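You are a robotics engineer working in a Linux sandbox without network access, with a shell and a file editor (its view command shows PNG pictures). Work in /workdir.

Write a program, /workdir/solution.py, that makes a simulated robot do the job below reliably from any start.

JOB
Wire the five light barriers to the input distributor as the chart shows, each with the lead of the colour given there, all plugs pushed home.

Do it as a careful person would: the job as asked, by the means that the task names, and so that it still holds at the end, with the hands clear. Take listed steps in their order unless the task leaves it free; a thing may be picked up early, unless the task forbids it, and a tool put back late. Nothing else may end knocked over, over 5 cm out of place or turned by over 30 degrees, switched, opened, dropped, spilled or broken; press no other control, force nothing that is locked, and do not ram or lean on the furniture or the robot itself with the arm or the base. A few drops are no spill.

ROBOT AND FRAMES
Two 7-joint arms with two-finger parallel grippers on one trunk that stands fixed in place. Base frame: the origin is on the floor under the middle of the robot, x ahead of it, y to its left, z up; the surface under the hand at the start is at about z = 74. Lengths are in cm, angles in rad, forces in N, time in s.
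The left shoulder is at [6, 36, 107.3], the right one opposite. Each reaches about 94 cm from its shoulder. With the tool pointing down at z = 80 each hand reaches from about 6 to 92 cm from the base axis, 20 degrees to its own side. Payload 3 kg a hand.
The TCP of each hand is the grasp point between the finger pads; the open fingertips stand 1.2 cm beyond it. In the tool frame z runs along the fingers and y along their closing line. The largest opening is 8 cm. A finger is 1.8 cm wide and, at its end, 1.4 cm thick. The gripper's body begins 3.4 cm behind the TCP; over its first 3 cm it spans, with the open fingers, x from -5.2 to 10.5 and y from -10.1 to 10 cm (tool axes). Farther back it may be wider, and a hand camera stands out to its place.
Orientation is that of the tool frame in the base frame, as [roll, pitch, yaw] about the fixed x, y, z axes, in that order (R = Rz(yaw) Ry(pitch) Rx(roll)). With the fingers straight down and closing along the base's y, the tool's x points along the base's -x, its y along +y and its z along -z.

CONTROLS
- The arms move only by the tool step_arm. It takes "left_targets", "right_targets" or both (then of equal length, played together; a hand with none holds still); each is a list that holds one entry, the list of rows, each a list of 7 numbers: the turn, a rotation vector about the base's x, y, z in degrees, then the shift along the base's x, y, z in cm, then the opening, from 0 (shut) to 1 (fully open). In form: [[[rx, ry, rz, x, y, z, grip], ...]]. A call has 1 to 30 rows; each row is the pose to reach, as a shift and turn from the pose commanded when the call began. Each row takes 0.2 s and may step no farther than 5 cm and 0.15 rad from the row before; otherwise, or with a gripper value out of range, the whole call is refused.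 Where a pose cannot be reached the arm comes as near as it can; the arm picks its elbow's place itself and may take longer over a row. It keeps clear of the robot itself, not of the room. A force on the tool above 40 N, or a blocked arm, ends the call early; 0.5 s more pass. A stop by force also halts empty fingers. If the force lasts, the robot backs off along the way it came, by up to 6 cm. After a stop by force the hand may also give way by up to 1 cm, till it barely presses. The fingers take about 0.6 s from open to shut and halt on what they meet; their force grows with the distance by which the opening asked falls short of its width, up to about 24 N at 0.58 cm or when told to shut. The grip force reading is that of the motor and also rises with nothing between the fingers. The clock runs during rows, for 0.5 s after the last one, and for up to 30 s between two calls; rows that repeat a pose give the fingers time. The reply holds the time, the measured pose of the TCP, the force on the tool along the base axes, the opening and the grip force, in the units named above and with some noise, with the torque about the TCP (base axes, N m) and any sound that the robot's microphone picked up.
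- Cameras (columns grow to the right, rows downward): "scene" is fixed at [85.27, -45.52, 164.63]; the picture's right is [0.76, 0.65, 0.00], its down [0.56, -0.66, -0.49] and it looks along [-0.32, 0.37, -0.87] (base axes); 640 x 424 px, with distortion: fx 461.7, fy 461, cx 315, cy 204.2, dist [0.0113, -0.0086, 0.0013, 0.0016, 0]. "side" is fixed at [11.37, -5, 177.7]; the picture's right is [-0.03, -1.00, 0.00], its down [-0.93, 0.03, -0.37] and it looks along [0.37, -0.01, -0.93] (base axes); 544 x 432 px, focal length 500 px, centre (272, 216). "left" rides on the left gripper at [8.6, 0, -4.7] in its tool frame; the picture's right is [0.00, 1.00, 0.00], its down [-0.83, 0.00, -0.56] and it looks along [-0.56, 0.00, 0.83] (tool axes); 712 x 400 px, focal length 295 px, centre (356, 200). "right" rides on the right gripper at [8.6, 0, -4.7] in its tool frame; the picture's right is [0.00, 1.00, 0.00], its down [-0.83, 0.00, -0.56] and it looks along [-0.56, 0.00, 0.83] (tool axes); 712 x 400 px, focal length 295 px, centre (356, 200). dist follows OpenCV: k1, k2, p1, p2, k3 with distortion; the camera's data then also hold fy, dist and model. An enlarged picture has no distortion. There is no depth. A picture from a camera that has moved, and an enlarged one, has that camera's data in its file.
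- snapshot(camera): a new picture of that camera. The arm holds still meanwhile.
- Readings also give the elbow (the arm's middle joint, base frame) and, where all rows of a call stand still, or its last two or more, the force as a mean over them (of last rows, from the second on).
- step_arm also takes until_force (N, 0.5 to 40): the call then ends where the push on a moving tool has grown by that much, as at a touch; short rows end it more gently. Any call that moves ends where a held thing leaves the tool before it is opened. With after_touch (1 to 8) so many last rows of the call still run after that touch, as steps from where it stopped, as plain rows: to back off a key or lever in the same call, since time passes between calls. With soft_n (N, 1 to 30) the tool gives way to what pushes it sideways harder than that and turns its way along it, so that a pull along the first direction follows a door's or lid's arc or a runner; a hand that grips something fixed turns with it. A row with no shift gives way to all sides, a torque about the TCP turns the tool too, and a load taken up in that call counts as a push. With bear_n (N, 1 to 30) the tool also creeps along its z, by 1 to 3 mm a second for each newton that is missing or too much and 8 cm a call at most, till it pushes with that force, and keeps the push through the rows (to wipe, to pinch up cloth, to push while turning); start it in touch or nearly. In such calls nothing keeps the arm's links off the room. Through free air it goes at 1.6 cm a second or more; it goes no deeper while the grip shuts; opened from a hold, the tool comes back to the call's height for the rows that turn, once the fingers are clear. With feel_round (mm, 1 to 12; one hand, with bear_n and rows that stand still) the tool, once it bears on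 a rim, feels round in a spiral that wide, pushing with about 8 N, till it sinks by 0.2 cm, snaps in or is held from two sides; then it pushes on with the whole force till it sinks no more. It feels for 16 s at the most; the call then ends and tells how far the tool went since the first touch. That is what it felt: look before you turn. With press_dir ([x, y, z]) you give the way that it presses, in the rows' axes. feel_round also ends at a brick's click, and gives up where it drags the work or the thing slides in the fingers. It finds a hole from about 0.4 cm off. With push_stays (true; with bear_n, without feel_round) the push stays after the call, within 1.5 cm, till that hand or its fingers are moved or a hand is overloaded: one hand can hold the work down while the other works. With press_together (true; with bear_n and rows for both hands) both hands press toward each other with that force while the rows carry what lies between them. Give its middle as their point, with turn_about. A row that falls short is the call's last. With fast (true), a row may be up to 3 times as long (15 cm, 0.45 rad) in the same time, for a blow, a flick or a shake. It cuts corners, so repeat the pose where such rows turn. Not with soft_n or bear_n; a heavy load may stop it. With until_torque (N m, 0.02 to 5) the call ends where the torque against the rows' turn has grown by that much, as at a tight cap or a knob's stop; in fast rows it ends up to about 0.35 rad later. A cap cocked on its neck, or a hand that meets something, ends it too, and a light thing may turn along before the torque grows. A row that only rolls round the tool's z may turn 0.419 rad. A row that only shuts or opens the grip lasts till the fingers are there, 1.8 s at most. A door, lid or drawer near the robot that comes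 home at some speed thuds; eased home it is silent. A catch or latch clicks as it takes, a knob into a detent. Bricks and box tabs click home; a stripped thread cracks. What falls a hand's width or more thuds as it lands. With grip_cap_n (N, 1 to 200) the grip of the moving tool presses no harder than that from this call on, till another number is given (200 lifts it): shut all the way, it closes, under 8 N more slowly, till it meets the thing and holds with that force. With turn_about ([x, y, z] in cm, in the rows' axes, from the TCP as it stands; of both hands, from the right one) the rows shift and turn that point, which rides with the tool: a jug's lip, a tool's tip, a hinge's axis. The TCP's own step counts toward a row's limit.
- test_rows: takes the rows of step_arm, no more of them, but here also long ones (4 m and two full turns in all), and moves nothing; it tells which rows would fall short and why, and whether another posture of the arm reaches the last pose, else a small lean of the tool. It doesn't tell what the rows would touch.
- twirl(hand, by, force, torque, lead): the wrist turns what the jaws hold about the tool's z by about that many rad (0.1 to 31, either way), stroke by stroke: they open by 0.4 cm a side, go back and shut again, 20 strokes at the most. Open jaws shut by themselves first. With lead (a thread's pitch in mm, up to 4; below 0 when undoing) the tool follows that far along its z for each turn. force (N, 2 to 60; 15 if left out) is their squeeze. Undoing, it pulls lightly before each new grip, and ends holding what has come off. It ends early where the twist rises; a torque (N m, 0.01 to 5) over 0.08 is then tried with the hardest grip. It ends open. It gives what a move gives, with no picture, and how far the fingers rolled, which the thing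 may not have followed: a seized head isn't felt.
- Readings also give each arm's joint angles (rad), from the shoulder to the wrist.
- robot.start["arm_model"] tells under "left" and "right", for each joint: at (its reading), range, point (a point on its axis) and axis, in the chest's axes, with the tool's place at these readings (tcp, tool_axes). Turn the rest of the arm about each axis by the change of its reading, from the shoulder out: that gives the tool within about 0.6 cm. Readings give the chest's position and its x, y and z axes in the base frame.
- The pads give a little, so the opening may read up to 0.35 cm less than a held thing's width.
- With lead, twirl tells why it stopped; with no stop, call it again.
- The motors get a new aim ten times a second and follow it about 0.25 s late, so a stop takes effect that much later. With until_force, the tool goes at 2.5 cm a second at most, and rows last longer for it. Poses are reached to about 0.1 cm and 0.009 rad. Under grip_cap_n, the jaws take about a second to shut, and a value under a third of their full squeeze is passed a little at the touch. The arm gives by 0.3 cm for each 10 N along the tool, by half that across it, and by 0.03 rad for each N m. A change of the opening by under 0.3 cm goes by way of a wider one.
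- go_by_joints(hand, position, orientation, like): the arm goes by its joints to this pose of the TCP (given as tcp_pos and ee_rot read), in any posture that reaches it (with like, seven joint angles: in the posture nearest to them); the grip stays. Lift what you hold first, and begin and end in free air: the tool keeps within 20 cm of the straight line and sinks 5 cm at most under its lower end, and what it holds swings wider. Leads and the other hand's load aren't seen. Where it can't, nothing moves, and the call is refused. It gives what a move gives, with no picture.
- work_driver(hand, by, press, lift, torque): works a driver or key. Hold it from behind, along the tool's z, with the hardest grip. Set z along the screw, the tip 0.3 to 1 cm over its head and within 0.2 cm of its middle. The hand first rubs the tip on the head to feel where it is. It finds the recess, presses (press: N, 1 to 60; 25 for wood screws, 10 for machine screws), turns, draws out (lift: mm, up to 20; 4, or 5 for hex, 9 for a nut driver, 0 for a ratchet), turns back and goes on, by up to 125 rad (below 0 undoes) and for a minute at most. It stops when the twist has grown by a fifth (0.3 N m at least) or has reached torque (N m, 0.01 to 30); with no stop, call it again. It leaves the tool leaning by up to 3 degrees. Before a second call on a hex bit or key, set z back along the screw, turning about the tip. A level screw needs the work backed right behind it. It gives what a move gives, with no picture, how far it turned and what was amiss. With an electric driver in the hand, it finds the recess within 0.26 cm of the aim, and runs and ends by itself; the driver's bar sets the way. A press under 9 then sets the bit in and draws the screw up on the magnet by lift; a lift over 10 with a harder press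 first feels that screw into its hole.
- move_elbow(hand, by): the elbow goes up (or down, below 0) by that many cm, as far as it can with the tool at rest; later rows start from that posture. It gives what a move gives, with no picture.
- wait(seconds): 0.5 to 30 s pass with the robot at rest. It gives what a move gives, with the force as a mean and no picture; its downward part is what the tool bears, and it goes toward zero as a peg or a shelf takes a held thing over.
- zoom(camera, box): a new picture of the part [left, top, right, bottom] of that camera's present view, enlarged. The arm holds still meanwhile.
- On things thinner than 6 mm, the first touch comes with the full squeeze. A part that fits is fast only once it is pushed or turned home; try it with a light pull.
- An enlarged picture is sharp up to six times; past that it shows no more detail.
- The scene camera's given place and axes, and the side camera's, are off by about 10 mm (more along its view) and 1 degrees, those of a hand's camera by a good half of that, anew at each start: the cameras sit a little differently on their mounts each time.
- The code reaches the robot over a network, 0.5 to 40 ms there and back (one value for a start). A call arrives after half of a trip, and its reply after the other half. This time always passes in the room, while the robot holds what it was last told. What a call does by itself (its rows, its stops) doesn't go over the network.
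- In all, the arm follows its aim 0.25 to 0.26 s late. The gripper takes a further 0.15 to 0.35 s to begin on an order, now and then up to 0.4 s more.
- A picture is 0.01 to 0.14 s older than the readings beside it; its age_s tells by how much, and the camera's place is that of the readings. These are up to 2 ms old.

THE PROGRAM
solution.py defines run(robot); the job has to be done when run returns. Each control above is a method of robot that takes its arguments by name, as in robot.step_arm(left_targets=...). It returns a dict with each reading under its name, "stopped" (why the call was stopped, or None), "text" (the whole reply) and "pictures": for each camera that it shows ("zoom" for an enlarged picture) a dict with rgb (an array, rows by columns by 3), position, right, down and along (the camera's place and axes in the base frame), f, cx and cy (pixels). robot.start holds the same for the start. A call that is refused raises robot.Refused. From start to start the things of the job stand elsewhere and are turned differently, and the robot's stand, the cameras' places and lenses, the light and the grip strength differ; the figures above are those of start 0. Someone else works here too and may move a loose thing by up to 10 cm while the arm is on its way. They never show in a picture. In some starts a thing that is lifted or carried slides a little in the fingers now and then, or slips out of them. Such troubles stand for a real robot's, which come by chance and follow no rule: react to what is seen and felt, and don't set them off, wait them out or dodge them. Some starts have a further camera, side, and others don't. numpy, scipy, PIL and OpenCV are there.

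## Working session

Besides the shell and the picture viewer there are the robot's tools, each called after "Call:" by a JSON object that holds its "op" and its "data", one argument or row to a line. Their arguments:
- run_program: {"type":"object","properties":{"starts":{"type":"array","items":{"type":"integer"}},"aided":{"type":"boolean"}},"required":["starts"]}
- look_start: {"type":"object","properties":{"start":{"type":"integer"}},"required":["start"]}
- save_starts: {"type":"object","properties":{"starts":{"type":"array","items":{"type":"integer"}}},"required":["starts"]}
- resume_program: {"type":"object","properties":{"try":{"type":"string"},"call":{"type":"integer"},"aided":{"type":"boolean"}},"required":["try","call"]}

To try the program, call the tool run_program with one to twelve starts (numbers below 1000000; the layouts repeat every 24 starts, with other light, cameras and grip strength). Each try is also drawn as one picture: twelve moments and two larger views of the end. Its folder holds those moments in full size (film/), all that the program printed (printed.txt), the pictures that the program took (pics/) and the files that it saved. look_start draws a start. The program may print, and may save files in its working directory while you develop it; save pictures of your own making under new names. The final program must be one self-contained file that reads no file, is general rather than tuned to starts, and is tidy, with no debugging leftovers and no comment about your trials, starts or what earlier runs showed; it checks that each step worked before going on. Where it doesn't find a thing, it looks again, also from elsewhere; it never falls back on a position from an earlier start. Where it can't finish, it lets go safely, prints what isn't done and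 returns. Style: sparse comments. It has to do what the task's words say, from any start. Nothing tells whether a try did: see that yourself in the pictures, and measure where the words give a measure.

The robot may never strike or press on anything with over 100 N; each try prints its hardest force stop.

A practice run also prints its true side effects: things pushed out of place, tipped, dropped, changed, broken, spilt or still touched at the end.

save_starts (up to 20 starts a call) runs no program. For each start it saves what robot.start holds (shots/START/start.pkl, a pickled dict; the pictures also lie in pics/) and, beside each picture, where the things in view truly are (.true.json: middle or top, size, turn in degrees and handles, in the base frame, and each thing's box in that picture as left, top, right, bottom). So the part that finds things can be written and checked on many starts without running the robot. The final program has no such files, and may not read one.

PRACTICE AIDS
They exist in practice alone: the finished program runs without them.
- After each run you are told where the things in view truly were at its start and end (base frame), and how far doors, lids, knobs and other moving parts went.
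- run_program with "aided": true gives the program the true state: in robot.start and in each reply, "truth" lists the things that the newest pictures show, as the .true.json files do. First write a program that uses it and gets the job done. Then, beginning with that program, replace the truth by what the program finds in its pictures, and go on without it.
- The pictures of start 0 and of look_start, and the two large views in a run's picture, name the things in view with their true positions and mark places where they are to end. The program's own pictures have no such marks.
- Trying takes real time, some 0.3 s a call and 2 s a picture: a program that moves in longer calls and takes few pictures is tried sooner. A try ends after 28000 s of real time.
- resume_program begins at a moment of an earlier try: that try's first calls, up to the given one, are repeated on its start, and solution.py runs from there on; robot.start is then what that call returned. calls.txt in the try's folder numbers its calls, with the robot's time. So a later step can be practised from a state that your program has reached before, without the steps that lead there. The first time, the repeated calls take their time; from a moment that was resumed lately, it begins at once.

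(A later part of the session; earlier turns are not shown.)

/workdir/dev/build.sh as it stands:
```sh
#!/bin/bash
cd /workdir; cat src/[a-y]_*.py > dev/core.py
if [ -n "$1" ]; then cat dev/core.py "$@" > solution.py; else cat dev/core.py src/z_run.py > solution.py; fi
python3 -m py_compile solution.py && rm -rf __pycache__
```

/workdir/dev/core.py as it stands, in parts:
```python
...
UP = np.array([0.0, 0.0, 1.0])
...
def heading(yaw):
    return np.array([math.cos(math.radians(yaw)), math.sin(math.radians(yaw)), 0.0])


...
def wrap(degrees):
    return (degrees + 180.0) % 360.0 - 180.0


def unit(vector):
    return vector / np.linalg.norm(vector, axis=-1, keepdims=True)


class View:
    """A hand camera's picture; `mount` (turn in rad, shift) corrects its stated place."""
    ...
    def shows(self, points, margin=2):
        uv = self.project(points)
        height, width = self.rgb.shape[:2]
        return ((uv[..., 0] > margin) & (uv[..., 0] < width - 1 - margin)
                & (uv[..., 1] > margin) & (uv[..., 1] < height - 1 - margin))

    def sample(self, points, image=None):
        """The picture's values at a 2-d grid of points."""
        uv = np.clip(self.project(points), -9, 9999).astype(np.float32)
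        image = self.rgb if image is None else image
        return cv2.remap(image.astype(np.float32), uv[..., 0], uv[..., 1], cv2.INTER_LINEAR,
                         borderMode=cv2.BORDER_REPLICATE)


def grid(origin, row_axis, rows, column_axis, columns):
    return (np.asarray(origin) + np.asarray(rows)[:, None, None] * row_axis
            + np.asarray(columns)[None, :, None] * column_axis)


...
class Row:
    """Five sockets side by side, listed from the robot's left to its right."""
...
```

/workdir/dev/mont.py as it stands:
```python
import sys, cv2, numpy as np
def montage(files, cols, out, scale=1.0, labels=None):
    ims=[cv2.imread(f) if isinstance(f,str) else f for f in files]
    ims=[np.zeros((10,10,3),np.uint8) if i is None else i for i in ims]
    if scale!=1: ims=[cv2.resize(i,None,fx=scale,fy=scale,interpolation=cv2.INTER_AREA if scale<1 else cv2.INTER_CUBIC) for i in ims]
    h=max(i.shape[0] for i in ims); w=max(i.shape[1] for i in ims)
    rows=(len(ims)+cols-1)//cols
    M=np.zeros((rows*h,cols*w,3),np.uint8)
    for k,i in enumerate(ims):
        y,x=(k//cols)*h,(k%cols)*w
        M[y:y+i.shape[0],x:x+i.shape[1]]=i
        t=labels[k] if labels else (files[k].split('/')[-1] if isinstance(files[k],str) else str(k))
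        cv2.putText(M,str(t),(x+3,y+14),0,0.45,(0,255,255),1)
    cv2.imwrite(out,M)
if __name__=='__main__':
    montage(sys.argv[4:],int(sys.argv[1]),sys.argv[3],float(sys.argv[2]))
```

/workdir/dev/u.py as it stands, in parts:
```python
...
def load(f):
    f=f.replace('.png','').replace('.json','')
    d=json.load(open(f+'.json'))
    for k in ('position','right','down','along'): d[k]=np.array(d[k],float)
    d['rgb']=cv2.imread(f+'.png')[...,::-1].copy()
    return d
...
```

Call:
{"op": "run_program", "data": {
  "starts": [12,13,14,15,16,17,18,19,20,21,22,23],
  "aided": true
}}

```text
start 12: the program ran to its end; ended at 22 s after 32 calls; force stops 0; side effects: none; picture: runs/011_start12/film.png
truly, at the start (base frame, cm): yellow lead middle [63.3, 1.4, 74.3]; yellow plug middle [62.7, 29.0, 74.7], turned 1.0 degrees; yellow plug middle [63.5, -26.2, 74.7], turned -179.0 degrees; green lead middle [74.0, -15.8, 74.3]; green plug middle [73.2, 11.7, 74.7], turned 1.0 degrees; green plug middle [74.2, -43.3, 74.7], turned -179.0 degrees; blue lead middle [54.8, 1.4, 74.3]; blue plug middle [54.3, 29.0, 74.7], turned 1.0 degrees; blue plug middle [55.0, -26.3, 74.7], turned -179.0 degrees; red lead middle [73.5, -14.7, 74.4]; red plug middle [68.3, 12.5, 74.7], turned 7.0 degrees; red plug middle [78.8, -41.8, 74.7], turned -172.0 degrees; black lead middle [61.4, -11.3, 74.3]; black plug middle [58.7, 16.2, 74.7], turned 5.0 degrees; black plug middle [63.8, -38.8, 74.7], turned -175.0 degrees
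truly, at the end (base frame, cm): yellow lead middle [63.3, 1.4, 74.3]; yellow plug middle [62.7, 29.0, 74.7], turned 1.0 degrees; yellow plug middle [63.5, -26.2, 74.7], turned -179.0 degrees; green lead middle [74.0, -15.8, 74.3]; green plug middle [73.2, 11.7, 74.7], turned 1.0 degrees; green plug middle [74.2, -43.3, 74.7], turned -179.0 degrees; blue lead middle [54.8, 1.4, 74.3]; blue plug middle [54.3, 29.0, 74.7], turned 1.0 degrees; blue plug middle [55.0, -26.3, 74.7], turned -179.0 degrees; red lead middle [73.5, -14.7, 74.4]; red plug middle [68.3, 12.5, 74.7], turned 7.0 degrees; red plug middle [78.8, -41.8, 74.7], turned -172.0 degrees; black lead middle [61.4, -11.3, 74.3]; black plug middle [58.7, 16.2, 74.7], turned 5.0 degrees; black plug middle [63.8, -38.8, 74.7], turned -175.0 degrees
60 0.086 [(array([80.04,  8.98, 78.15]), -0.0, 4.995), (array([ 79.86, -18.52,  78.09]), 0.12, 4.191)] 20.5

start 13: the program ran to its end; ended at 21 s after 32 calls; force stops 0; side effects: none; picture: runs/011_start13/film.png
truly, at the start (base frame, cm): yellow lead middle [49.9, 8.0, 74.3]; yellow plug middle [50.5, 35.5, 74.7], turned -3.0 degrees; yellow plug middle [49.5, -19.3, 74.7], turned 168.0 degrees; green lead middle [60.0, 5.8, 74.4]; green plug middle [65.0, 32.5, 74.7], turned -1.0 degrees; green plug middle [55.8, -21.0, 74.7], turned 173.0 degrees; blue lead middle [41.8, 7.4, 74.3]; blue plug middle [41.4, 35.1, 74.7], turned 0.0 degrees; blue plug middle [41.8, -20.2, 74.7], turned -180.0 degrees; red lead middle [61.1, -8.6, 74.3]; red plug middle [59.9, 18.9, 74.7], turned -1.0 degrees; red plug middle [60.4, -36.1, 74.7], turned 179.0 degrees; black lead middle [48.7, 1.3, 74.4]; black plug middle [51.7, 28.4, 74.7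], turned 2.0 degrees; black plug middle [47.7, -25.8, 74.7], turned -171.0 degrees
truly, at the end (base frame, cm): yellow lead middle [49.9, 8.0, 74.3]; yellow plug middle [50.5, 35.5, 74.7], turned -3.0 degrees; yellow plug middle [49.5, -19.3, 74.7], turned 168.0 degrees; green lead middle [60.0, 5.8, 74.4]; green plug middle [65.0, 32.5, 74.7], turned -1.0 degrees; green plug middle [55.8, -21.0, 74.7], turned 173.0 degrees; blue lead middle [41.8, 7.4, 74.3]; blue plug middle [41.4, 35.1, 74.7], turned 0.0 degrees; blue plug middle [41.8, -20.2, 74.7], turned -180.0 degrees; red lead middle [61.1, -8.6, 74.3]; red plug middle [59.9, 18.9, 74.7], turned -1.0 degrees; red plug middle [60.4, -36.1, 74.7], turned 179.0 degrees; black lead middle [48.7, 1.3, 74.4]; black plug middle [51.7, 28.4, 74.7], turned 2.0 degrees; black plug middle [47.7, -25.8, 74.7], turned -171.0 degrees
60 0.082 [(array([64.92, 13.93, 78.14]), 0.1, 5.01), (array([ 65.09, -13.34,  78.04]), 0.12, 4.206)] 20.2

start 14: the program ran to its end; ended at 21 s after 32 calls; force stops 0; side effects: none; picture: runs/011_start14/film.png
truly, at the start (base frame, cm): yellow lead middle [64.9, -20.9, 74.4]; yellow plug middle [66.6, 6.6, 74.7], turned -5.0 degrees; yellow plug middle [61.7, -48.3, 74.7], turned 168.0 degrees; green lead middle [67.3, -2.6, 74.4]; green plug middle [69.1, 24.9, 74.7], turned -6.0 degrees; green plug middle [64.9, -30.1, 74.7], turned 174.0 degrees; blue lead middle [49.6, -3.2, 74.3]; blue plug middle [52.4, 24.3, 74.7], turned -6.0 degrees; blue plug middle [46.4, -30.7, 74.7], turned 174.0 degrees; red lead middle [63.1, -10.3, 74.3]; red plug middle [64.7, 17.2, 74.7], turned -3.0 degrees; red plug middle [55.9, -36.6, 74.7], turned 151.0 degrees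; black lead middle [55.1, -10.1, 74.3]; black plug middle [59.2, 17.2, 74.7], turned -9.0 degrees; black plug middle [50.6, -37.4, 74.7], turned 171.0 degrees
truly, at the end (base frame, cm): yellow lead middle [64.9, -20.9, 74.4]; yellow plug middle [66.6, 6.6, 74.7], turned -5.0 degrees; yellow plug middle [61.7, -48.3, 74.7], turned 168.0 degrees; green lead middle [67.3, -2.6, 74.4]; green plug middle [69.1, 24.9, 74.7], turned -6.0 degrees; green plug middle [64.9, -30.1, 74.7], turned 174.0 degrees; blue lead middle [49.6, -3.2, 74.3]; blue plug middle [52.4, 24.3, 74.7], turned -6.0 degrees; blue plug middle [46.4, -30.7, 74.7], turned 174.0 degrees; red lead middle [63.1, -10.3, 74.3]; red plug middle [64.7, 17.2, 74.7], turned -3.0 degrees; red plug middle [55.9, -36.6, 74.7], turned 151.0 degrees; black lead middle [55.1, -10.1, 74.3]; black plug middle [59.2, 17.2, 74.7], turned -9.0 degrees; black plug middle [50.6, -37.4, 74.7], turned 171.0 degrees
60 0.171 [(array([70.07,  4.17, 78.23]), 0.05, 4.979), (array([ 70.01, -23.51,  78.07]), 0.06, 4.225)] 19.8

start 15: the program ran to its end; ended at 23 s after 32 calls; force stops 0; side effects: none; picture: runs/011_start15/film.png
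truly, at the start (base frame, cm): yellow lead middle [70.5, 1.3, 74.5]; yellow plug middle [64.2, 28.2, 74.7], turned -170.0 degrees; yellow plug middle [77.0, -25.4, 74.7], turned 3.0 degrees; green lead middle [71.5, -20.5, 74.3]; green plug middle [73.0, 6.8, 74.7], turned 9.0 degrees; green plug middle [68.6, -47.9, 74.7], turned 174.0 degrees; blue lead middle [55.3, -2.5, 74.3]; blue plug middle [55.8, 25.2, 74.7], turned -1.0 degrees; blue plug middle [54.5, -30.1, 74.7], turned 179.0 degrees; red lead middle [66.1, -17.7, 74.3]; red plug middle [66.7, 9.9, 74.7], turned 0.0 degrees; red plug middle [64.8, -45.3, 74.7], turned 178.0 degrees; black lead middle [66.1, 0.9, 74.3]; black plug middle [70.2, 28.1, 74.7], turned 0.0 degrees; black plug middle [61.0, -26.3, 74.7], turned 170.0 degrees
truly, at the end (base frame, cm): yellow lead middle [70.5, 1.3, 74.5]; yellow plug middle [64.2, 28.2, 74.7], turned -170.0 degrees; yellow plug middle [77.0, -25.4, 74.7], turned 3.0 degrees; green lead middle [71.5, -20.5, 74.3]; green plug middle [73.0, 6.8, 74.7], turned 9.0 degrees; green plug middle [68.6, -47.9, 74.7], turned 174.0 degrees; blue lead middle [55.3, -2.5, 74.3]; blue plug middle [55.8, 25.2, 74.7], turned -1.0 degrees; blue plug middle [54.5, -30.1, 74.7], turned 179.0 degrees; red lead middle [66.1, -17.7, 74.3]; red plug middle [66.7, 9.9, 74.7], turned 0.0 degrees; red plug middle [64.8, -45.3, 74.7], turned 178.0 degrees; black lead middle [66.1, 0.9, 74.3]; black plug middle [70.2, 28.1, 74.7], turned 0.0 degrees; black plug middle [61.0, -26.3, 74.7], turned 170.0 degrees
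60 0.06 [(array([79.98,  3.88, 78.19]), 0.02, 5.015), (array([ 80.  , -23.31,  78.07]), -0.06, 4.21)] 21.3

start 16: the program ran to its end; ended at 22 s after 32 calls; force stops 0; side effects: none; picture: runs/011_start16/film.png
truly, at the start (base frame, cm): yellow lead middle [57.8, 2.8, 74.3]; yellow plug middle [55.4, 30.3, 74.7], turned 5.0 degrees; yellow plug middle [59.9, -24.8, 74.7], turned -175.0 degrees; green lead middle [66.3, 2.6, 74.4]; green plug middle [63.5, 29.9, 74.7], turned -4.0 degrees; green plug middle [72.6, -24.2, 74.7], turned -170.0 degrees; blue lead middle [49.7, 1.0, 74.3]; blue plug middle [50.6, 28.6, 74.7], turned -2.0 degrees; blue plug middle [48.5, -26.6, 74.7], turned 178.0 degrees; red lead middle [66.9, -12.1, 74.4]; red plug middle [61.5, 15.0, 74.7], turned 6.0 degrees; red plug middle [74.4, -38.7, 74.7], turned -166.0 degrees; black lead middle [66.4, -6.2, 74.3]; black plug middle [69.7, 21.1, 74.7], turned 177.0 degrees; black plug middle [65.9, -33.5, 74.7], turned 2.0 degrees
truly, at the end (base frame, cm): yellow lead middle [57.8, 2.8, 74.3]; yellow plug middle [55.4, 30.3, 74.7], turned 5.0 degrees; yellow plug middle [59.9, -24.8, 74.7], turned -175.0 degrees; green lead middle [66.3, 2.6, 74.4]; green plug middle [63.5, 29.9, 74.7], turned -4.0 degrees; green plug middle [72.6, -24.2, 74.7], turned -170.0 degrees; blue lead middle [49.7, 1.0, 74.3]; blue plug middle [50.6, 28.6, 74.7], turned -2.0 degrees; blue plug middle [48.5, -26.6, 74.7], turned 178.0 degrees; red lead middle [66.9, -12.1, 74.4]; red plug middle [61.5, 15.0, 74.7], turned 6.0 degrees; red plug middle [74.4, -38.7, 74.7], turned -166.0 degrees; black lead middle [66.4, -6.2, 74.3]; black plug middle [69.7, 21.1, 74.7],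 turned 177.0 degrees; black plug middle [65.9, -33.5, 74.7], turned 2.0 degrees
60 0.071 [(array([74.99,  8.94, 78.14]), -0.13, 4.977), (array([ 74.9 , -18.32,  78.09]), 0.07, 4.207)] 21.2

start 17: the program ran to its end; ended at 22 s after 32 calls; force stops 0; side effects: none; picture: runs/011_start17/film.png
truly, at the start (base frame, cm): yellow lead middle [59.6, 5.6, 74.4]; yellow plug middle [62.3, 33.1, 74.7], turned -6.0 degrees; yellow plug middle [57.0, -21.8, 74.7], turned -178.0 degrees; green lead middle [64.9, 5.1, 74.5]; green plug middle [67.6, 31.9, 74.7], turned 0.0 degrees; green plug middle [52.5, -18.8, 74.7], turned 142.0 degrees; blue lead middle [51.0, 11.0, 74.3]; blue plug middle [52.2, 38.6, 74.7], turned -3.0 degrees; blue plug middle [49.5, -16.6, 74.7], turned 177.0 degrees; red lead middle [65.9, -5.8, 74.3]; red plug middle [62.9, 21.6, 74.7], turned 6.0 degrees; red plug middle [68.6, -33.4, 74.7], turned -177.0 degrees; black lead middle [59.5, -8.0, 74.4]; black plug middle [56.3, 19.4, 74.7], turned 0.0 degrees; black plug middle [60.8, -35.6, 74.7], turned 180.0 degrees
truly, at the end (base frame, cm): yellow lead middle [59.6, 5.6, 74.4]; yellow plug middle [62.3, 33.1, 74.7], turned -6.0 degrees; yellow plug middle [57.0, -21.8, 74.7], turned -178.0 degrees; green lead middle [64.9, 5.1, 74.5]; green plug middle [67.6, 31.9, 74.7], turned 0.0 degrees; green plug middle [52.5, -18.8, 74.7], turned 142.0 degrees; blue lead middle [51.0, 11.0, 74.3]; blue plug middle [52.2, 38.6, 74.7], turned -3.0 degrees; blue plug middle [49.5, -16.6, 74.7], turned 177.0 degrees; red lead middle [65.9, -5.8, 74.3]; red plug middle [62.9, 21.6, 74.7], turned 6.0 degrees; red plug middle [68.6, -33.4, 74.7], turned -177.0 degrees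; black lead middle [59.5, -8.0, 74.4]; black plug middle [56.3, 19.4, 74.7], turned 0.0 degrees; black plug middle [60.8, -35.6, 74.7], turned 180.0 degrees
60 0.106 [(array([75.01, 14.06, 78.16]), -0.09, 4.993), (array([ 74.9 , -13.44,  78.1 ]), -0.16, 4.214)] 20.9

start 18: the program ran to its end; ended at 22 s after 32 calls; force stops 0; side effects: none; picture: runs/011_start18/film.png
truly, at the start (base frame, cm): yellow lead middle [59.1, 5.0, 74.3]; yellow plug middle [58.7, 32.6, 74.7], turned 0.0 degrees; yellow plug middle [59.4, -22.6, 74.7], turned -178.0 degrees; green lead middle [70.6, 2.5, 74.3]; green plug middle [70.5, 30.1, 74.7], turned 0.0 degrees; green plug middle [70.3, -25.2, 74.7], turned 180.0 degrees; blue lead middle [52.3, 5.5, 74.3]; blue plug middle [54.9, 33.0, 74.7], turned -5.0 degrees; blue plug middle [49.3, -22.0, 74.7], turned 174.0 degrees; red lead middle [65.0, 2.6, 74.3]; red plug middle [64.2, 30.2, 74.7], turned 1.0 degrees; red plug middle [65.5, -25.1, 74.7], turned -179.0 degrees; black lead middle [56.4, -5.7, 74.4]; black plug middle [52.1, 21.6, 74.7], turned 11.0 degrees; black plug middle [59.7, -33.2, 74.7], turned -171.0 degrees
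truly, at the end (base frame, cm): yellow lead middle [59.1, 5.0, 74.3]; yellow plug middle [58.7, 32.6, 74.7], turned 0.0 degrees; yellow plug middle [59.4, -22.6, 74.7], turned -178.0 degrees; green lead middle [70.6, 2.5, 74.3]; green plug middle [70.5, 30.1, 74.7], turned 0.0 degrees; green plug middle [70.3, -25.2, 74.7], turned 180.0 degrees; blue lead middle [52.3, 5.5, 74.3]; blue plug middle [54.9, 33.0, 74.7], turned -5.0 degrees; blue plug middle [49.3, -22.0, 74.7], turned 174.0 degrees; red lead middle [65.0, 2.6, 74.3]; red plug middle [64.2, 30.2, 74.7], turned 1.0 degrees; red plug middle [65.5, -25.1, 74.7], turned -179.0 degrees; black lead middle [56.4, -5.7, 74.4]; black plug middle [52.1, 21.6, 74.7], turned 11.0 degrees; black plug middle [59.7, -33.2, 74.7], turned -171.0 degrees
60 0.096 [(array([74.91, 14.07, 78.13]), 0.06, 5.015), (array([ 75.08, -13.33,  78.11]), -0.01, 4.224)] 20.9

start 19: the program ran to its end; ended at 22 s after 32 calls; force stops 0; side effects: none; picture: runs/011_start19/film.png
truly, at the start (base frame, cm): yellow lead middle [62.7, -15.4, 74.4]; yellow plug middle [64.0, 12.0, 74.7], turned -18.0 degrees; yellow plug middle [61.9, -42.9, 74.7], turned 170.0 degrees; green lead middle [76.4, -7.2, 74.3]; green plug middle [74.3, 20.4, 74.7], turned 4.0 degrees; green plug middle [78.2, -34.8, 74.7], turned -176.0 degrees; blue lead middle [60.1, 0.7, 74.3]; blue plug middle [61.5, 28.2, 74.7], turned 0.0 degrees; blue plug middle [54.4, -26.3, 74.7], turned 159.0 degrees; red lead middle [63.0, -17.2, 74.3]; red plug middle [67.1, 10.0, 74.7], turned -2.0 degrees; red plug middle [55.9, -43.9, 74.7], turned 163.0 degrees; black lead middle [57.2, -7.4, 74.3]; black plug middle [56.7, 20.1, 74.7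], turned 1.0 degrees; black plug middle [61.9, -33.6, 74.9], turned -179.0 degrees
truly, at the end (base frame, cm): yellow lead middle [62.7, -15.4, 74.4]; yellow plug middle [64.0, 12.0, 74.7], turned -18.0 degrees; yellow plug middle [61.9, -42.9, 74.7], turned 170.0 degrees; green lead middle [76.4, -7.2, 74.3]; green plug middle [74.3, 20.4, 74.7], turned 4.0 degrees; green plug middle [78.2, -34.8, 74.7], turned -176.0 degrees; blue lead middle [60.1, 0.7, 74.3]; blue plug middle [61.5, 28.2, 74.7], turned 0.0 degrees; blue plug middle [54.4, -26.3, 74.7], turned 159.0 degrees; red lead middle [63.0, -17.2, 74.3]; red plug middle [67.1, 10.0, 74.7], turned -2.0 degrees; red plug middle [55.9, -43.9, 74.7], turned 163.0 degrees; black lead middle [57.2, -7.4, 74.3]; black plug middle [56.7, 20.1, 74.7], turned 1.0 degrees; black plug middle [61.9, -33.6, 74.9], turned -179.0 degrees
60 0.089 [(array([79.95,  9.04, 78.17]), 0.13, 4.994), (array([ 80.09, -18.39,  78.17]), -0.18, 4.208)] 20.8

start 20: the program ran to its end; ended at 22 s after 32 calls; force stops 0; side effects: none; picture: runs/011_start20/film.png
truly, at the start (base frame, cm): yellow lead middle [61.6, 8.3, 74.4]; yellow plug middle [59.3, 35.3, 74.7], turned 1.0 degrees; yellow plug middle [73.0, -15.1, 75.1], turned -137.0 degrees; green lead middle [69.2, 7.3, 74.4]; green plug middle [66.3, 34.4, 74.7], turned 6.0 degrees; green plug middle [70.9, -20.0, 74.7], turned -167.0 degrees; blue lead middle [49.6, 1.0, 74.3]; blue plug middle [49.2, 28.7, 74.7], turned 1.0 degrees; blue plug middle [49.7, -26.6, 74.7], turned -179.0 degrees; red lead middle [69.9, -4.4, 74.3]; red plug middle [63.4, 22.4, 74.7], turned 6.0 degrees; red plug middle [76.0, -31.4, 74.7], turned -170.0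 degrees; black lead middle [58.6, -5.7, 74.3]; black plug middle [55.5, 21.8, 74.7], turned 7.0 degrees; black plug middle [62.3, -33.1, 74.7], turned -174.0 degrees
truly, at the end (base frame, cm): yellow lead middle [61.6, 8.3, 74.4]; yellow plug middle [59.3, 35.3, 74.7], turned 1.0 degrees; yellow plug middle [73.0, -15.1, 75.1], turned -137.0 degrees; green lead middle [69.2, 7.3, 74.4]; green plug middle [66.3, 34.4, 74.7], turned 6.0 degrees; green plug middle [70.9, -20.0, 74.7], turned -167.0 degrees; blue lead middle [49.6, 1.0, 74.3]; blue plug middle [49.2, 28.7, 74.7], turned 1.0 degrees; blue plug middle [49.7, -26.6, 74.7], turned -179.0 degrees; red lead middle [69.9, -4.4, 74.3]; red plug middle [63.4, 22.4, 74.7], turned 6.0 degrees; red plug middle [76.0, -31.4, 74.7], turned -170.0 degrees; black lead middle [58.6, -5.7, 74.3]; black plug middle [55.5, 21.8, 74.7], turned 7.0 degrees; black plug middle [62.3, -33.1, 74.7], turned -174.0 degrees
60 0.064 [(array([75.  , 14.08, 78.14]), -0.26, 4.986), (array([ 74.96, -13.53,  78.06]), -0.07, 4.196)] 20.7

start 21: the program ran to its end; ended at 22 s after 32 calls; force stops 0; side effects: none; picture: runs/011_start21/film.png
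truly, at the start (base frame, cm): yellow lead middle [55.0, 6.6, 74.3]; yellow plug middle [56.6, 34.2, 74.7], turned -4.0 degrees; yellow plug middle [53.1, -21.0, 74.7], turned 176.0 degrees; green lead middle [64.7, 4.0, 74.4]; green plug middle [65.9, 31.5, 74.7], turned -1.0 degrees; green plug middle [63.1, -23.5, 74.7], turned 177.0 degrees; blue lead middle [46.4, 11.3, 74.3]; blue plug middle [48.5, 38.8, 74.7], turned -5.0 degrees; blue plug middle [43.8, -16.3, 74.7], turned 175.0 degrees; red lead middle [65.1, -6.8, 74.3]; red plug middle [64.5, 20.7, 74.7], turned 1.0 degrees; red plug middle [64.5, -34.5, 74.7], turned 179.0 degrees; black lead middle [49.1, -7.6, 74.3]; black plug middle [45.8, 19.9, 74.7], turned 7.0 degrees; black plug middle [51.3, -35.2, 74.7], turned -176.0 degrees
truly, at the end (base frame, cm): yellow lead middle [55.0, 6.6, 74.3]; yellow plug middle [56.6, 34.2, 74.7], turned -4.0 degrees; yellow plug middle [53.1, -21.0, 74.7], turned 176.0 degrees; green lead middle [64.7, 4.0, 74.4]; green plug middle [65.9, 31.5, 74.7], turned -1.0 degrees; green plug middle [63.1, -23.5, 74.7], turned 177.0 degrees; blue lead middle [46.4, 11.3, 74.3]; blue plug middle [48.5, 38.8, 74.7], turned -5.0 degrees; blue plug middle [43.8, -16.3, 74.7], turned 175.0 degrees; red lead middle [65.1, -6.8, 74.3]; red plug middle [64.5, 20.7, 74.7], turned 1.0 degrees; red plug middle [64.5, -34.5, 74.7], turned 179.0 degrees; black lead middle [49.1, -7.6, 74.3]; black plug middle [45.8, 19.9, 74.7], turned 7.0 degrees; black plug middle [51.3, -35.2, 74.7], turned -176.0 degrees
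60 0.108 [(array([70.01, 14.09, 78.19]), 0.13, 5.008), (array([ 69.94, -13.57,  78.04]), 0.03, 4.197)] 21.1

start 22: the program ran to its end; ended at 22 s after 32 calls; force stops 0; side effects: none; picture: runs/011_start22/film.png
truly, at the start (base frame, cm): yellow lead middle [58.9, -9.4, 74.3]; yellow plug middle [57.5, 18.2, 74.7], turned 3.0 degrees; yellow plug middle [60.0, -37.1, 74.7], turned -177.0 degrees; green lead middle [70.1, 5.5, 74.3]; green plug middle [73.5, 32.9, 74.7], turned -8.0 degrees; green plug middle [67.4, -22.0, 74.7], turned 179.0 degrees; blue lead middle [52.3, -10.0, 74.3]; blue plug middle [49.3, 17.5, 74.7], turned 5.0 degrees; blue plug middle [55.2, -37.5, 74.7], turned -172.0 degrees; red lead middle [64.8, -8.4, 74.3]; red plug middle [62.9, 19.2, 74.7], turned 4.0 degrees; red plug middle [66.4, -36.0, 74.7], turned -176.0 degrees; black lead middle [55.0, 1.2, 74.3]; black plug middle [55.2, 28.7, 74.7], turned 0.0 degrees; black plug middle [55.2, -26.3, 74.7], turned -173.0 degrees
truly, at the end (base frame, cm): yellow lead middle [58.9, -9.4, 74.3]; yellow plug middle [57.5, 18.2, 74.7], turned 3.0 degrees; yellow plug middle [60.0, -37.1, 74.7], turned -177.0 degrees; green lead middle [70.1, 5.5, 74.3]; green plug middle [73.5, 32.9, 74.7], turned -8.0 degrees; green plug middle [67.4, -22.0, 74.7], turned 179.0 degrees; blue lead middle [52.3, -10.0, 74.3]; blue plug middle [49.3, 17.5, 74.7], turned 5.0 degrees; blue plug middle [55.2, -37.5, 74.7], turned -172.0 degrees; red lead middle [64.8, -8.4, 74.3]; red plug middle [62.9, 19.2, 74.7], turned 4.0 degrees; red plug middle [66.4, -36.0, 74.7], turned -176.0 degrees; black lead middle [55.0, 1.2, 74.3]; black plug middle [55.2, 28.7, 74.7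], turned 0.0 degrees; black plug middle [55.2, -26.3, 74.7], turned -173.0 degrees
60 0.066 [(array([75.07, 13.92, 78.18]), -0.15, 5.008), (array([ 74.9 , -13.35,  78.05]), -0.15, 4.188)] 20.7

start 23: the program ran to its end; ended at 22 s after 32 calls; force stops 0; side effects: none; picture: runs/011_start23/film.png
truly, at the start (base frame, cm): yellow lead middle [58.8, -2.8, 74.3]; yellow plug middle [58.9, 24.8, 74.7], turned -1.0 degrees; yellow plug middle [58.3, -30.5, 74.7], turned 179.0 degrees; green lead middle [70.9, -6.4, 74.3]; green plug middle [72.2, 21.0, 74.7], turned -16.0 degrees; green plug middle [71.0, -34.0, 74.7], turned -177.0 degrees; blue lead middle [48.4, 2.5, 74.3]; blue plug middle [48.0, 30.2, 74.7], turned 0.0 degrees; blue plug middle [48.5, -25.1, 74.7], turned -180.0 degrees; red lead middle [70.2, 8.2, 74.4]; red plug middle [74.3, 34.6, 74.7], turned -178.0 degrees; red plug middle [73.3, -17.0, 74.7], turned 31.0 degrees; black lead middle [54.6, 2.1, 74.3]; black plug middle [55.1, 29.7, 74.7], turned -1.0 degrees; black plug middle [53.7, -25.6, 74.7], turned 179.0 degrees
truly, at the end (base frame, cm): yellow lead middle [58.8, -2.8, 74.3]; yellow plug middle [58.9, 24.8, 74.7], turned -1.0 degrees; yellow plug middle [58.3, -30.5, 74.7], turned 179.0 degrees; green lead middle [70.9, -6.4, 74.3]; green plug middle [72.2, 21.0, 74.7], turned -16.0 degrees; green plug middle [71.0, -34.0, 74.7], turned -177.0 degrees; blue lead middle [48.4, 2.5, 74.3]; blue plug middle [48.0, 30.2, 74.7], turned 0.0 degrees; blue plug middle [48.5, -25.1, 74.7], turned -180.0 degrees; red lead middle [70.2, 8.2, 74.4]; red plug middle [74.3, 34.6, 74.7], turned -178.0 degrees; red plug middle [73.3, -17.0, 74.7], turned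 31.0 degrees; black lead middle [54.6, 2.1, 74.3]; black plug middle [55.1, 29.7, 74.7], turned -1.0 degrees; black plug middle [53.7, -25.6, 74.7], turned 179.0 degrees
60 0.056 [(array([75.06, 13.97, 78.22]), 0.01, 4.992), (array([ 74.86, -13.5 ,  78.12]), -0.21, 4.2)] 20.8
```

```bash
cd /workdir; df -h . | tail -1; cat >> dev/u.py <<'E'
import pickle
def data(s):
    import core
    d=pickle.load(open(glob.glob(f'/workdir/runs/01[01]_start{s}/data.pkl')[0],'rb'))
    d['rows']={k:core.Row(*v) for k,v in d['rows'].items()}
    d['views']={k:core.View(p,d['mounts'][k.split('_')[1]]) for k,p in d['keep'].items()}
    d['centre']=(d['rows']['barriers'].centre+d['rows']['inputs'].centre)/2
    return d
E
cat > dev/layouts.py <<'E'
import sys; sys.path.insert(0,'dev')
from u import *
from core import *
ims=[]
for s in range(24):
    d=data(s); c=d['centre']
    P=grid([c[0],c[1],74.4],heading(0),np.arange(3,-32,-0.2),heading(90),np.arange(48,-48,-0.2))
    a=d['views']['survey_left'].sample(P); b=d['views']['survey_right'].sample(P)
    a[:,240:]=b[:,240:]
    im=a[...,::-1].astype(np.uint8).copy()
    cv2.rectangle(im,(int((48-29.7)*5),0),(int((48+29.7)*5),int(13.6*5)),(255,0,255),1)
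    ims.append(im)
montage(ims,3,'view/m.png',labels=list(range(24)))
E
python3 dev/layouts.py && echo ok
```

```text
/dev/vda        252G  2.1G   80G   3% /
ok
```

View /workdir/view/m.png

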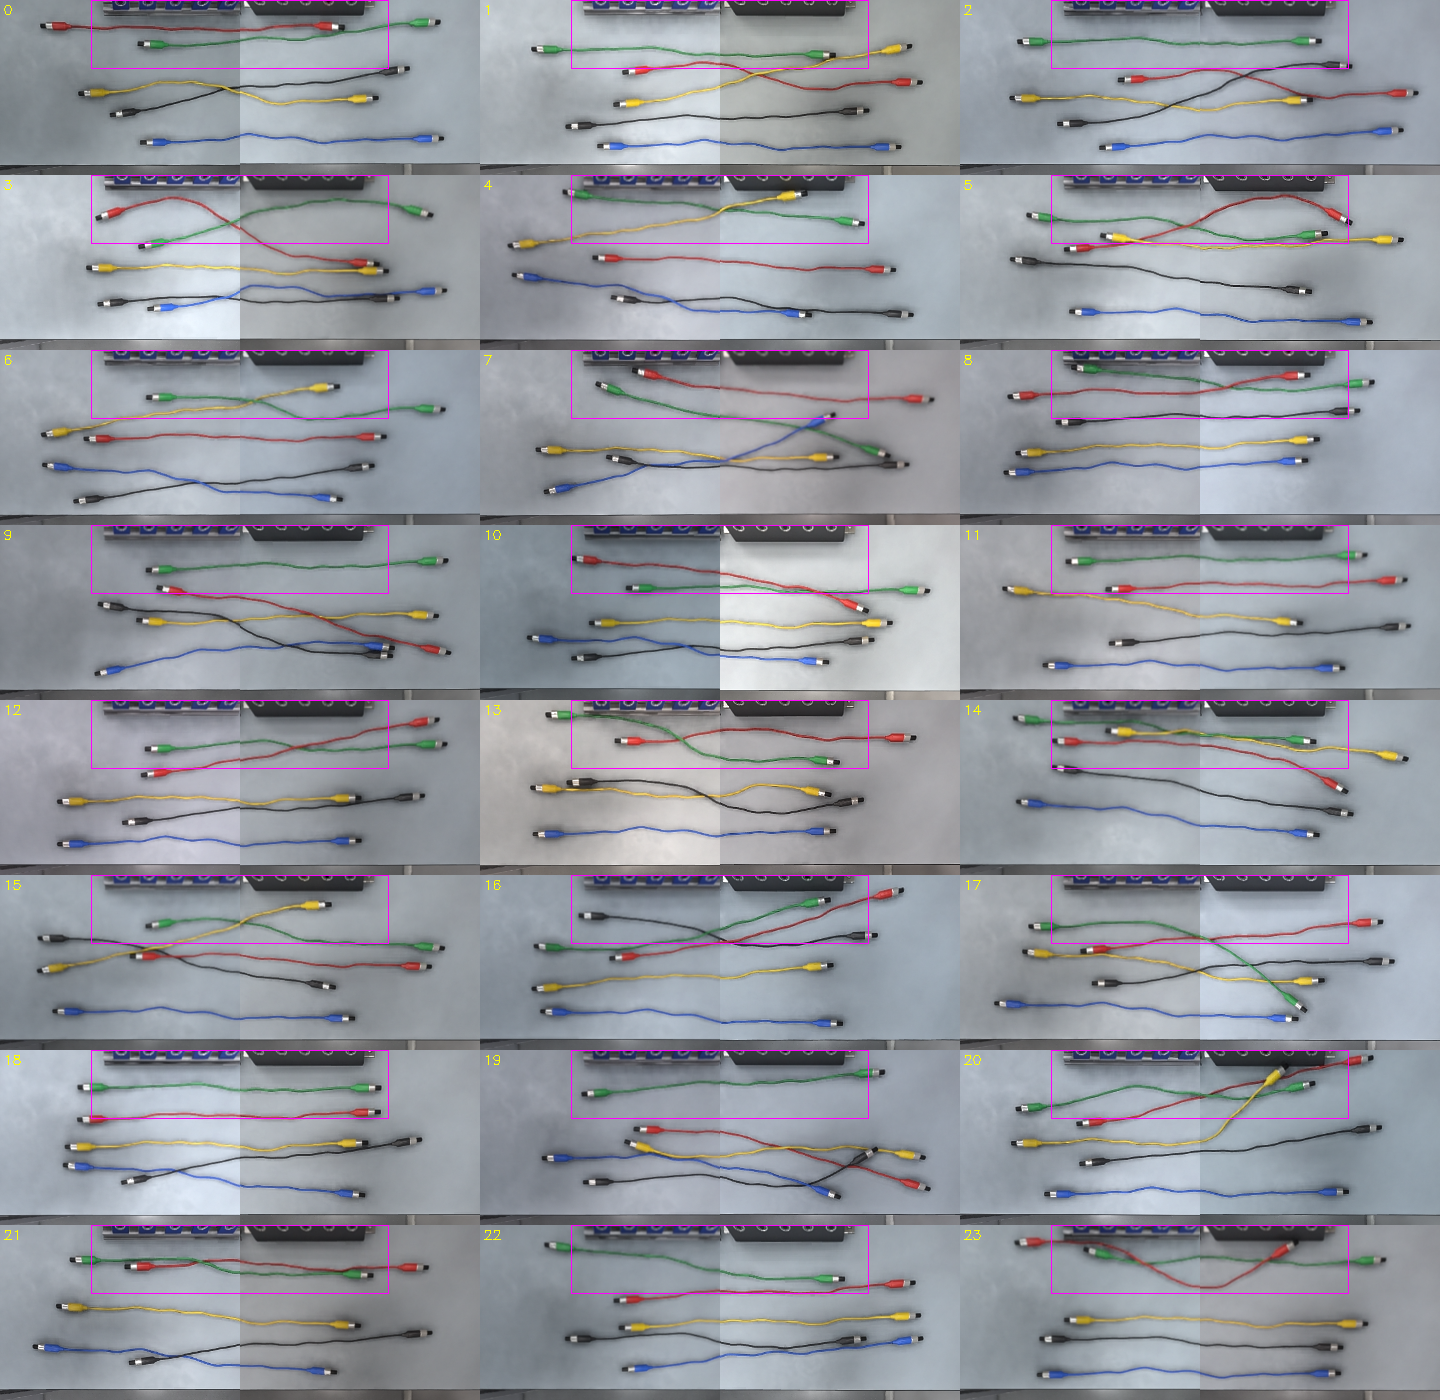

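```bash
cd /workdir; cat > dev/t1.py <<'E'
import sys; sys.path.insert(0,'dev')
from u import *
ims=[]
d=data(14); e=data(12)
ims=[d['keep']['chartzoom_left']['rgb'][::-1,::-1,::-1],e['keep']['chartzoom_right']['rgb'][::-1,::-1,::-1],d['keep']['label_left']['rgb'][::-1,::-1,::-1],e['keep']['label_right']['rgb'][::-1,::-1,::-1]]
ims+=[cv2.imread('runs/006_start0/pics/'+f+'.png')[::-1,::-1] for f in ('036_left','044_left')]
montage([i.copy() for i in ims],2,'view/m.png')
E
python3 dev/t1.py && echo ok
```

```text
ok
```

View /workdir/view/m.png

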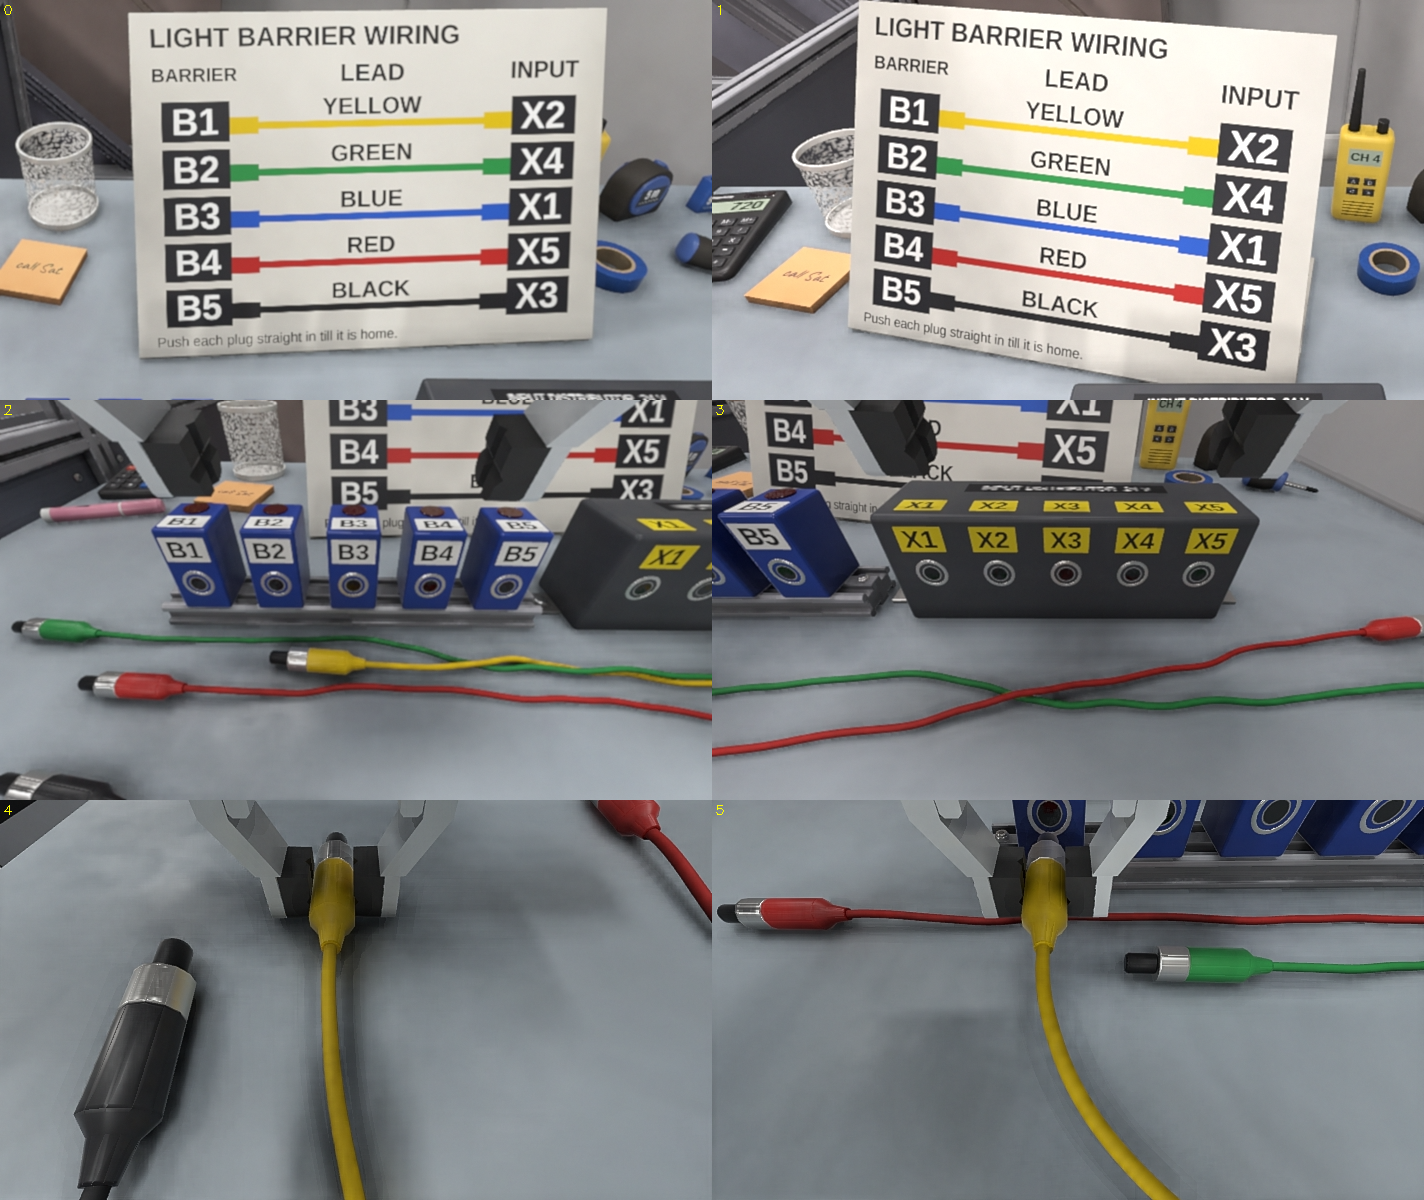

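```bash
cd /workdir; cat > src/c_reading.py <<'E'


# ---------------------------------------------------------------- colours and print

# The leads' colours as multiples of a neutral background.
TINTS = {'red': (1.24, 0.45, 0.43), 'yellow': (1.47, 1.23, 0.39), 'green': (0.49, 0.97, 0.56),
         'blue': (0.48, 0.69, 1.2)}
COLOURS = (*TINTS, 'black')
DIGIT_STROKES = (
    ((1, 4), (10, 1), (10, 19), (1, 19), (19, 19)),
    ((2, 5), (5, 1), (14, 1), (18, 5), (15, 10), (1, 19), (19, 19)),
    ((2, 4), (6, 1), (14, 1), (18, 5), (14, 9), (8, 10), (15, 10), (19, 15), (14, 19), (6, 19), (1, 15)),
    ((14, 20), (14, 0), (0, 14), (20, 14)),
    ((18, 1), (4, 1), (3, 10), (10, 7), (16, 9), (19, 14), (16, 18), (7, 19), (1, 16)))


def hue_and_saturation(ratio):
    red, green, blue = np.moveaxis(np.asarray(ratio, np.float32), -1, 0)
    a, b = red - 0.5 * (green + blue), 0.866 * (green - blue)
    return np.degrees(np.arctan2(b, a)), np.hypot(a, b) / ((red + green + blue) / 3 + 0.15)


def colour_shares(ratio):
    """How much of each pixel has each lead's colour (0 to 1), from its ratio to the background."""
    hue, saturation = hue_and_saturation(ratio)
    shares = {}
    for colour, tint in TINTS.items():
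        own_hue, own_saturation = hue_and_saturation(tint)
        shares[colour] = (np.clip(1.6 * saturation / own_saturation - 0.3, 0, 1)
                          * np.clip((32 - np.abs(wrap(hue - own_hue))) / 14, 0, 1))
    shares['black'] = np.clip((0.86 - ratio.max(axis=-1)) / 0.32, 0, 1) * (1 - np.max(list(shares.values()), axis=0))
    return shares


def trimmed(ink):
    rows, columns = np.nonzero(ink)
    return ink[rows.min():rows.max() + 1, columns.min():columns.max() + 1]


def digit_scores(text):
    """How well the digit of a two-character mask, such as B3, matches each of 1 to 5."""
    def standard(ink):
        shape = cv2.GaussianBlur(cv2.resize(trimmed(ink).astype(np.float32), (20, 28)), (0, 0), 1.2)
        return unit((shape - shape.mean()).ravel() + 1e-6)

    if text.sum() < 50:
        return np.zeros(5)
    text = trimmed(text)
    digit = standard(text[:, int(0.57 * text.shape[1]):])
    drawn = [cv2.polylines(np.zeros((110, 80), np.uint8), [np.array(strokes) * (3, 4) + 10], False, 1, 13)
             for strokes in DIGIT_STROKES]
    return np.array([digit @ standard(shape) for shape in drawn])


def best_order(scores, margin):
    """The one-to-one choice of a column for each row, or None if the runner-up comes close."""
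    orders = np.array(list(itertools.permutations(range(5))))
    totals = np.asarray(scores)[np.arange(5), orders].sum(axis=1)
    second, first = np.argsort(totals)[-2:]
    return orders[first] if totals[first] - totals[second] > margin else None


def largest_patch(mask):
    labels, count = ndimage.label(mask)
    return labels == 1 + np.argmax(np.bincount(labels.ravel(), minlength=2)[1:]) if count else mask


def bright_part(image):
    return cv2.threshold(image.astype(np.uint8), 0, 1, cv2.THRESH_OTSU)[1] > 0


def read_labels(view, row):
    """The row's sockets in the order of the numbers printed over them, or None."""
    scores = []
    for socket in row.sockets:
        points = grid(socket, UP, np.arange(3.4, 1.0, -0.025), row.leftward, np.arange(1.8, -1.8, -0.025))
        label = largest_patch(bright_part(view.sample(points)[..., 0]))
        scores.append(digit_scores(ndimage.binary_fill_holes(label) & ~label))
    numbers = best_order(scores, 0.2)
    return None if numbers is None else row.sockets[np.argsort(numbers)]


def read_chart(view, points):
    """{colour: (barrier index, input index)} from the chart seen about the grid of points, or None."""
    image = view.sample(points) * view.shows(points, 0)[..., None]
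    least = image.min(axis=2)
    paper = largest_patch(least > 0.72 * cv2.dilate(least, np.ones((61, 61), np.uint8)))
    white = np.median(image[paper & (least >= np.median(least[paper]))], axis=0)
    labels, _ = ndimage.label(ndimage.binary_fill_holes(paper) & ~paper)
    barriers, inputs, colours = [], [], []
    for index, box in enumerate(ndimage.find_objects(labels), 1):
        line = labels[box] == index
        width = line.shape[1]
        if width < 0.35 * image.shape[1] or line.shape[0] > 0.25 * width:
            continue
        text = ndimage.binary_fill_holes(line) & (least[box] > 0.6 * white.min())
        text &= ndimage.binary_erosion(ndimage.binary_fill_holes(line), iterations=3)
        barriers.append(digit_scores(text[:, :width // 5]))
        inputs.append(digit_scores(text[:, -width // 5:]))
        middle = np.s_[:, width // 4:-width // 4]
        shares = colour_shares(1.3 * image[box][middle][line[middle]] / white)
        colours.append([shares[colour].mean() for colour in COLOURS])
    if len(colours) != 5:
        return None
    orders = [best_order(colours, 0.4), best_order(barriers, 0.2), best_order(inputs, 0.2)]
    if any(order is None for order in orders):
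        return None
    return {COLOURS[colour]: (barrier, port) for colour, barrier, port in zip(*orders)}
E
dev/build.sh dev/e5.py; cat > dev/t2.py <<'E'
import sys,time; sys.path.insert(0,'dev')
from u import *
import core
from core import *
bo=core.best_order; M=[]
def spy(scores,margin):
    o=np.array(list(itertools.permutations(range(5)))); t=np.sort(np.asarray(scores)[np.arange(5),o].sum(1)); M.append((round(t[-1]/5,2),round(t[-1]-t[-2],2))); return bo(scores,margin)
core.best_order=spy
ref=None
for s in range(24):
    d=data(s); c=d['centre']; M.clear(); out=[]
    P=grid([c[0]+13,c[1],74],unit(np.array([.47,0,.88])),np.arange(36,-5,-0.07),heading(90),np.arange(30,-30,-0.07))
    t=time.time()
    for h,n in (('left','barriers'),('right','inputs')):
        r=read_chart(d['views']['chartzoom_'+h],P); ref=ref or r
        l=read_labels(d['views']['labelzoom_'+h],d['rows'][n])
        out+=[r==ref, l is not None and (l==d['rows'][n].sockets).all()]
    print(s,[int(o) for o in out],' '.join('%.2f/%.2f'%m for m in M),round(time.time()-t,2))
print(ref)
E
python3 dev/t2.py
```

```text
0 [1, 1, 1, 1] 0.91/0.85 0.86/1.66 0.90/0.83 0.91/0.84 0.92/0.74 0.44
1 [0, 1, 0, 1] 0.90/0.84 0.91/0.83 0.42
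2 [1, 1, 1, 1] 0.84/1.64 0.90/0.76 0.90/0.84 0.90/0.83 0.84/1.58 0.91/0.84 0.89/0.85 0.91/0.84 0.38
3 [1, 1, 1, 1] 0.87/1.69 0.84/0.63 0.84/0.65 0.74/0.48 0.84/1.62 0.84/0.54 0.82/0.67 0.89/0.83 0.43
4 [0, 1, 0, 1] 0.87/0.80 0.92/0.88 0.38
5 [1, 1, 1, 1] 0.86/1.67 0.87/0.77 0.89/0.77 0.88/0.78 0.89/1.74 0.86/0.73 0.87/0.78 0.92/0.85 0.45
6 [1, 1, 1, 1] 0.87/1.70 0.90/0.86 0.90/0.83 0.88/0.80 0.85/1.63 0.91/0.85 0.91/0.83 0.90/0.82 0.41
7 [1, 1, 1, 1] 0.88/1.70 0.89/0.80 0.87/0.79 0.90/0.77 0.81/1.54 0.91/0.85 0.87/0.68 0.89/0.78 0.42
8 [1, 1, 1, 1] 0.85/1.63 0.91/0.80 0.89/0.82 0.90/0.77 0.84/1.62 0.89/0.80 0.92/0.87 0.91/0.85 0.38
9 [1, 1, 1, 1] 0.87/1.67 0.90/0.82 0.90/0.83 0.88/0.83 0.87/1.67 0.78/0.52 0.91/0.87 0.91/0.80 0.4
10 [1, 1, 1, 1] 0.85/1.66 0.88/0.74 0.88/0.82 0.74/0.55 0.89/1.74 0.87/0.73 0.87/0.78 0.90/0.82 0.4
11 [0, 1, 1, 1] 0.89/0.81 0.80/1.55 0.90/0.81 0.86/0.74 0.90/0.84 0.41
12 [1, 1, 0, 1] 0.86/1.66 0.81/0.54 0.84/0.68 0.90/0.78 0.90/0.83 0.39
13 [1, 1, 0, 1] 0.88/1.71 0.88/0.78 0.87/0.80 0.90/0.85 0.92/0.82 0.44
14 [0, 1, 1, 1] 0.86/0.74 0.87/1.67 0.91/0.79 0.88/0.76 0.92/0.87 0.42
15 [0, 1, 1, 1] 0.87/0.82 0.85/1.64 0.87/0.77 0.88/0.80 0.91/0.79 0.48
16 [0, 1, 0, 1] 0.89/0.81 0.92/0.83 0.4
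17 [0, 1, 1, 1] 0.89/0.84 0.87/1.69 0.85/0.67 0.83/0.68 0.91/0.85 0.42
18 [1, 1, 1, 1] 0.84/1.63 0.89/0.77 0.89/0.83 0.91/0.85 0.86/1.65 0.89/0.79 0.89/0.81 0.92/0.83 0.54
19 [1, 1, 1, 1] 0.84/1.63 0.88/0.79 0.91/0.80 0.88/0.82 0.87/1.67 0.90/0.84 0.89/0.73 0.91/0.80 0.55
20 [1, 1, 1, 1] 0.86/1.67 0.90/0.76 0.91/0.84 0.91/0.82 0.85/1.64 0.88/0.79 0.89/0.79 0.92/0.82 0.54
21 [0, 1, 1, 1] 0.91/0.82 0.84/1.61 0.87/0.70 0.87/0.69 0.89/0.76 0.55
22 [1, 1, 1, 1] 0.80/1.53 0.84/0.59 0.87/0.75 0.87/0.77 0.86/1.66 0.86/0.72 0.79/0.51 0.91/0.78 0.62
23 [0, 1, 0, 1] 0.87/0.74 0.90/0.83 0.55
{'yellow': (np.int64(0), np.int64(1)), 'green': (np.int64(1), np.int64(3)), 'blue': (np.int64(2), np.int64(0)), 'red': (np.int64(3), np.int64(4)), 'black': (np.int64(4), np.int64(2))}
```

```bash
cd /workdir; cat > dev/t3.py <<'E'
import sys,time; sys.path.insert(0,'dev')
from u import *
from core import *
ims=[]
for s,h in ((1,'left'),(4,'right'),(12,'right'),(23,'left')):
    d=data(s); c=d['centre']; view=d['views']['chartzoom_'+h]
    points=grid([c[0]+13,c[1],74],unit(np.array([.47,0,.88])),np.arange(36,-5,-0.07),heading(90),np.arange(30,-30,-0.07))
    image = view.sample(points) * view.shows(points, 0)[..., None]
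    least = image.min(axis=2)
    paper = largest_patch(least > 0.72 * cv2.dilate(least, np.ones((61, 61), np.uint8)))
    ims+=[image[...,::-1].astype(np.uint8).copy(),cv2.cvtColor(paper.astype(np.uint8)*255,8)]
montage(ims,4,'view/m.png',0.4)
E
python3 dev/t3.py
```

```text
(no output)
```

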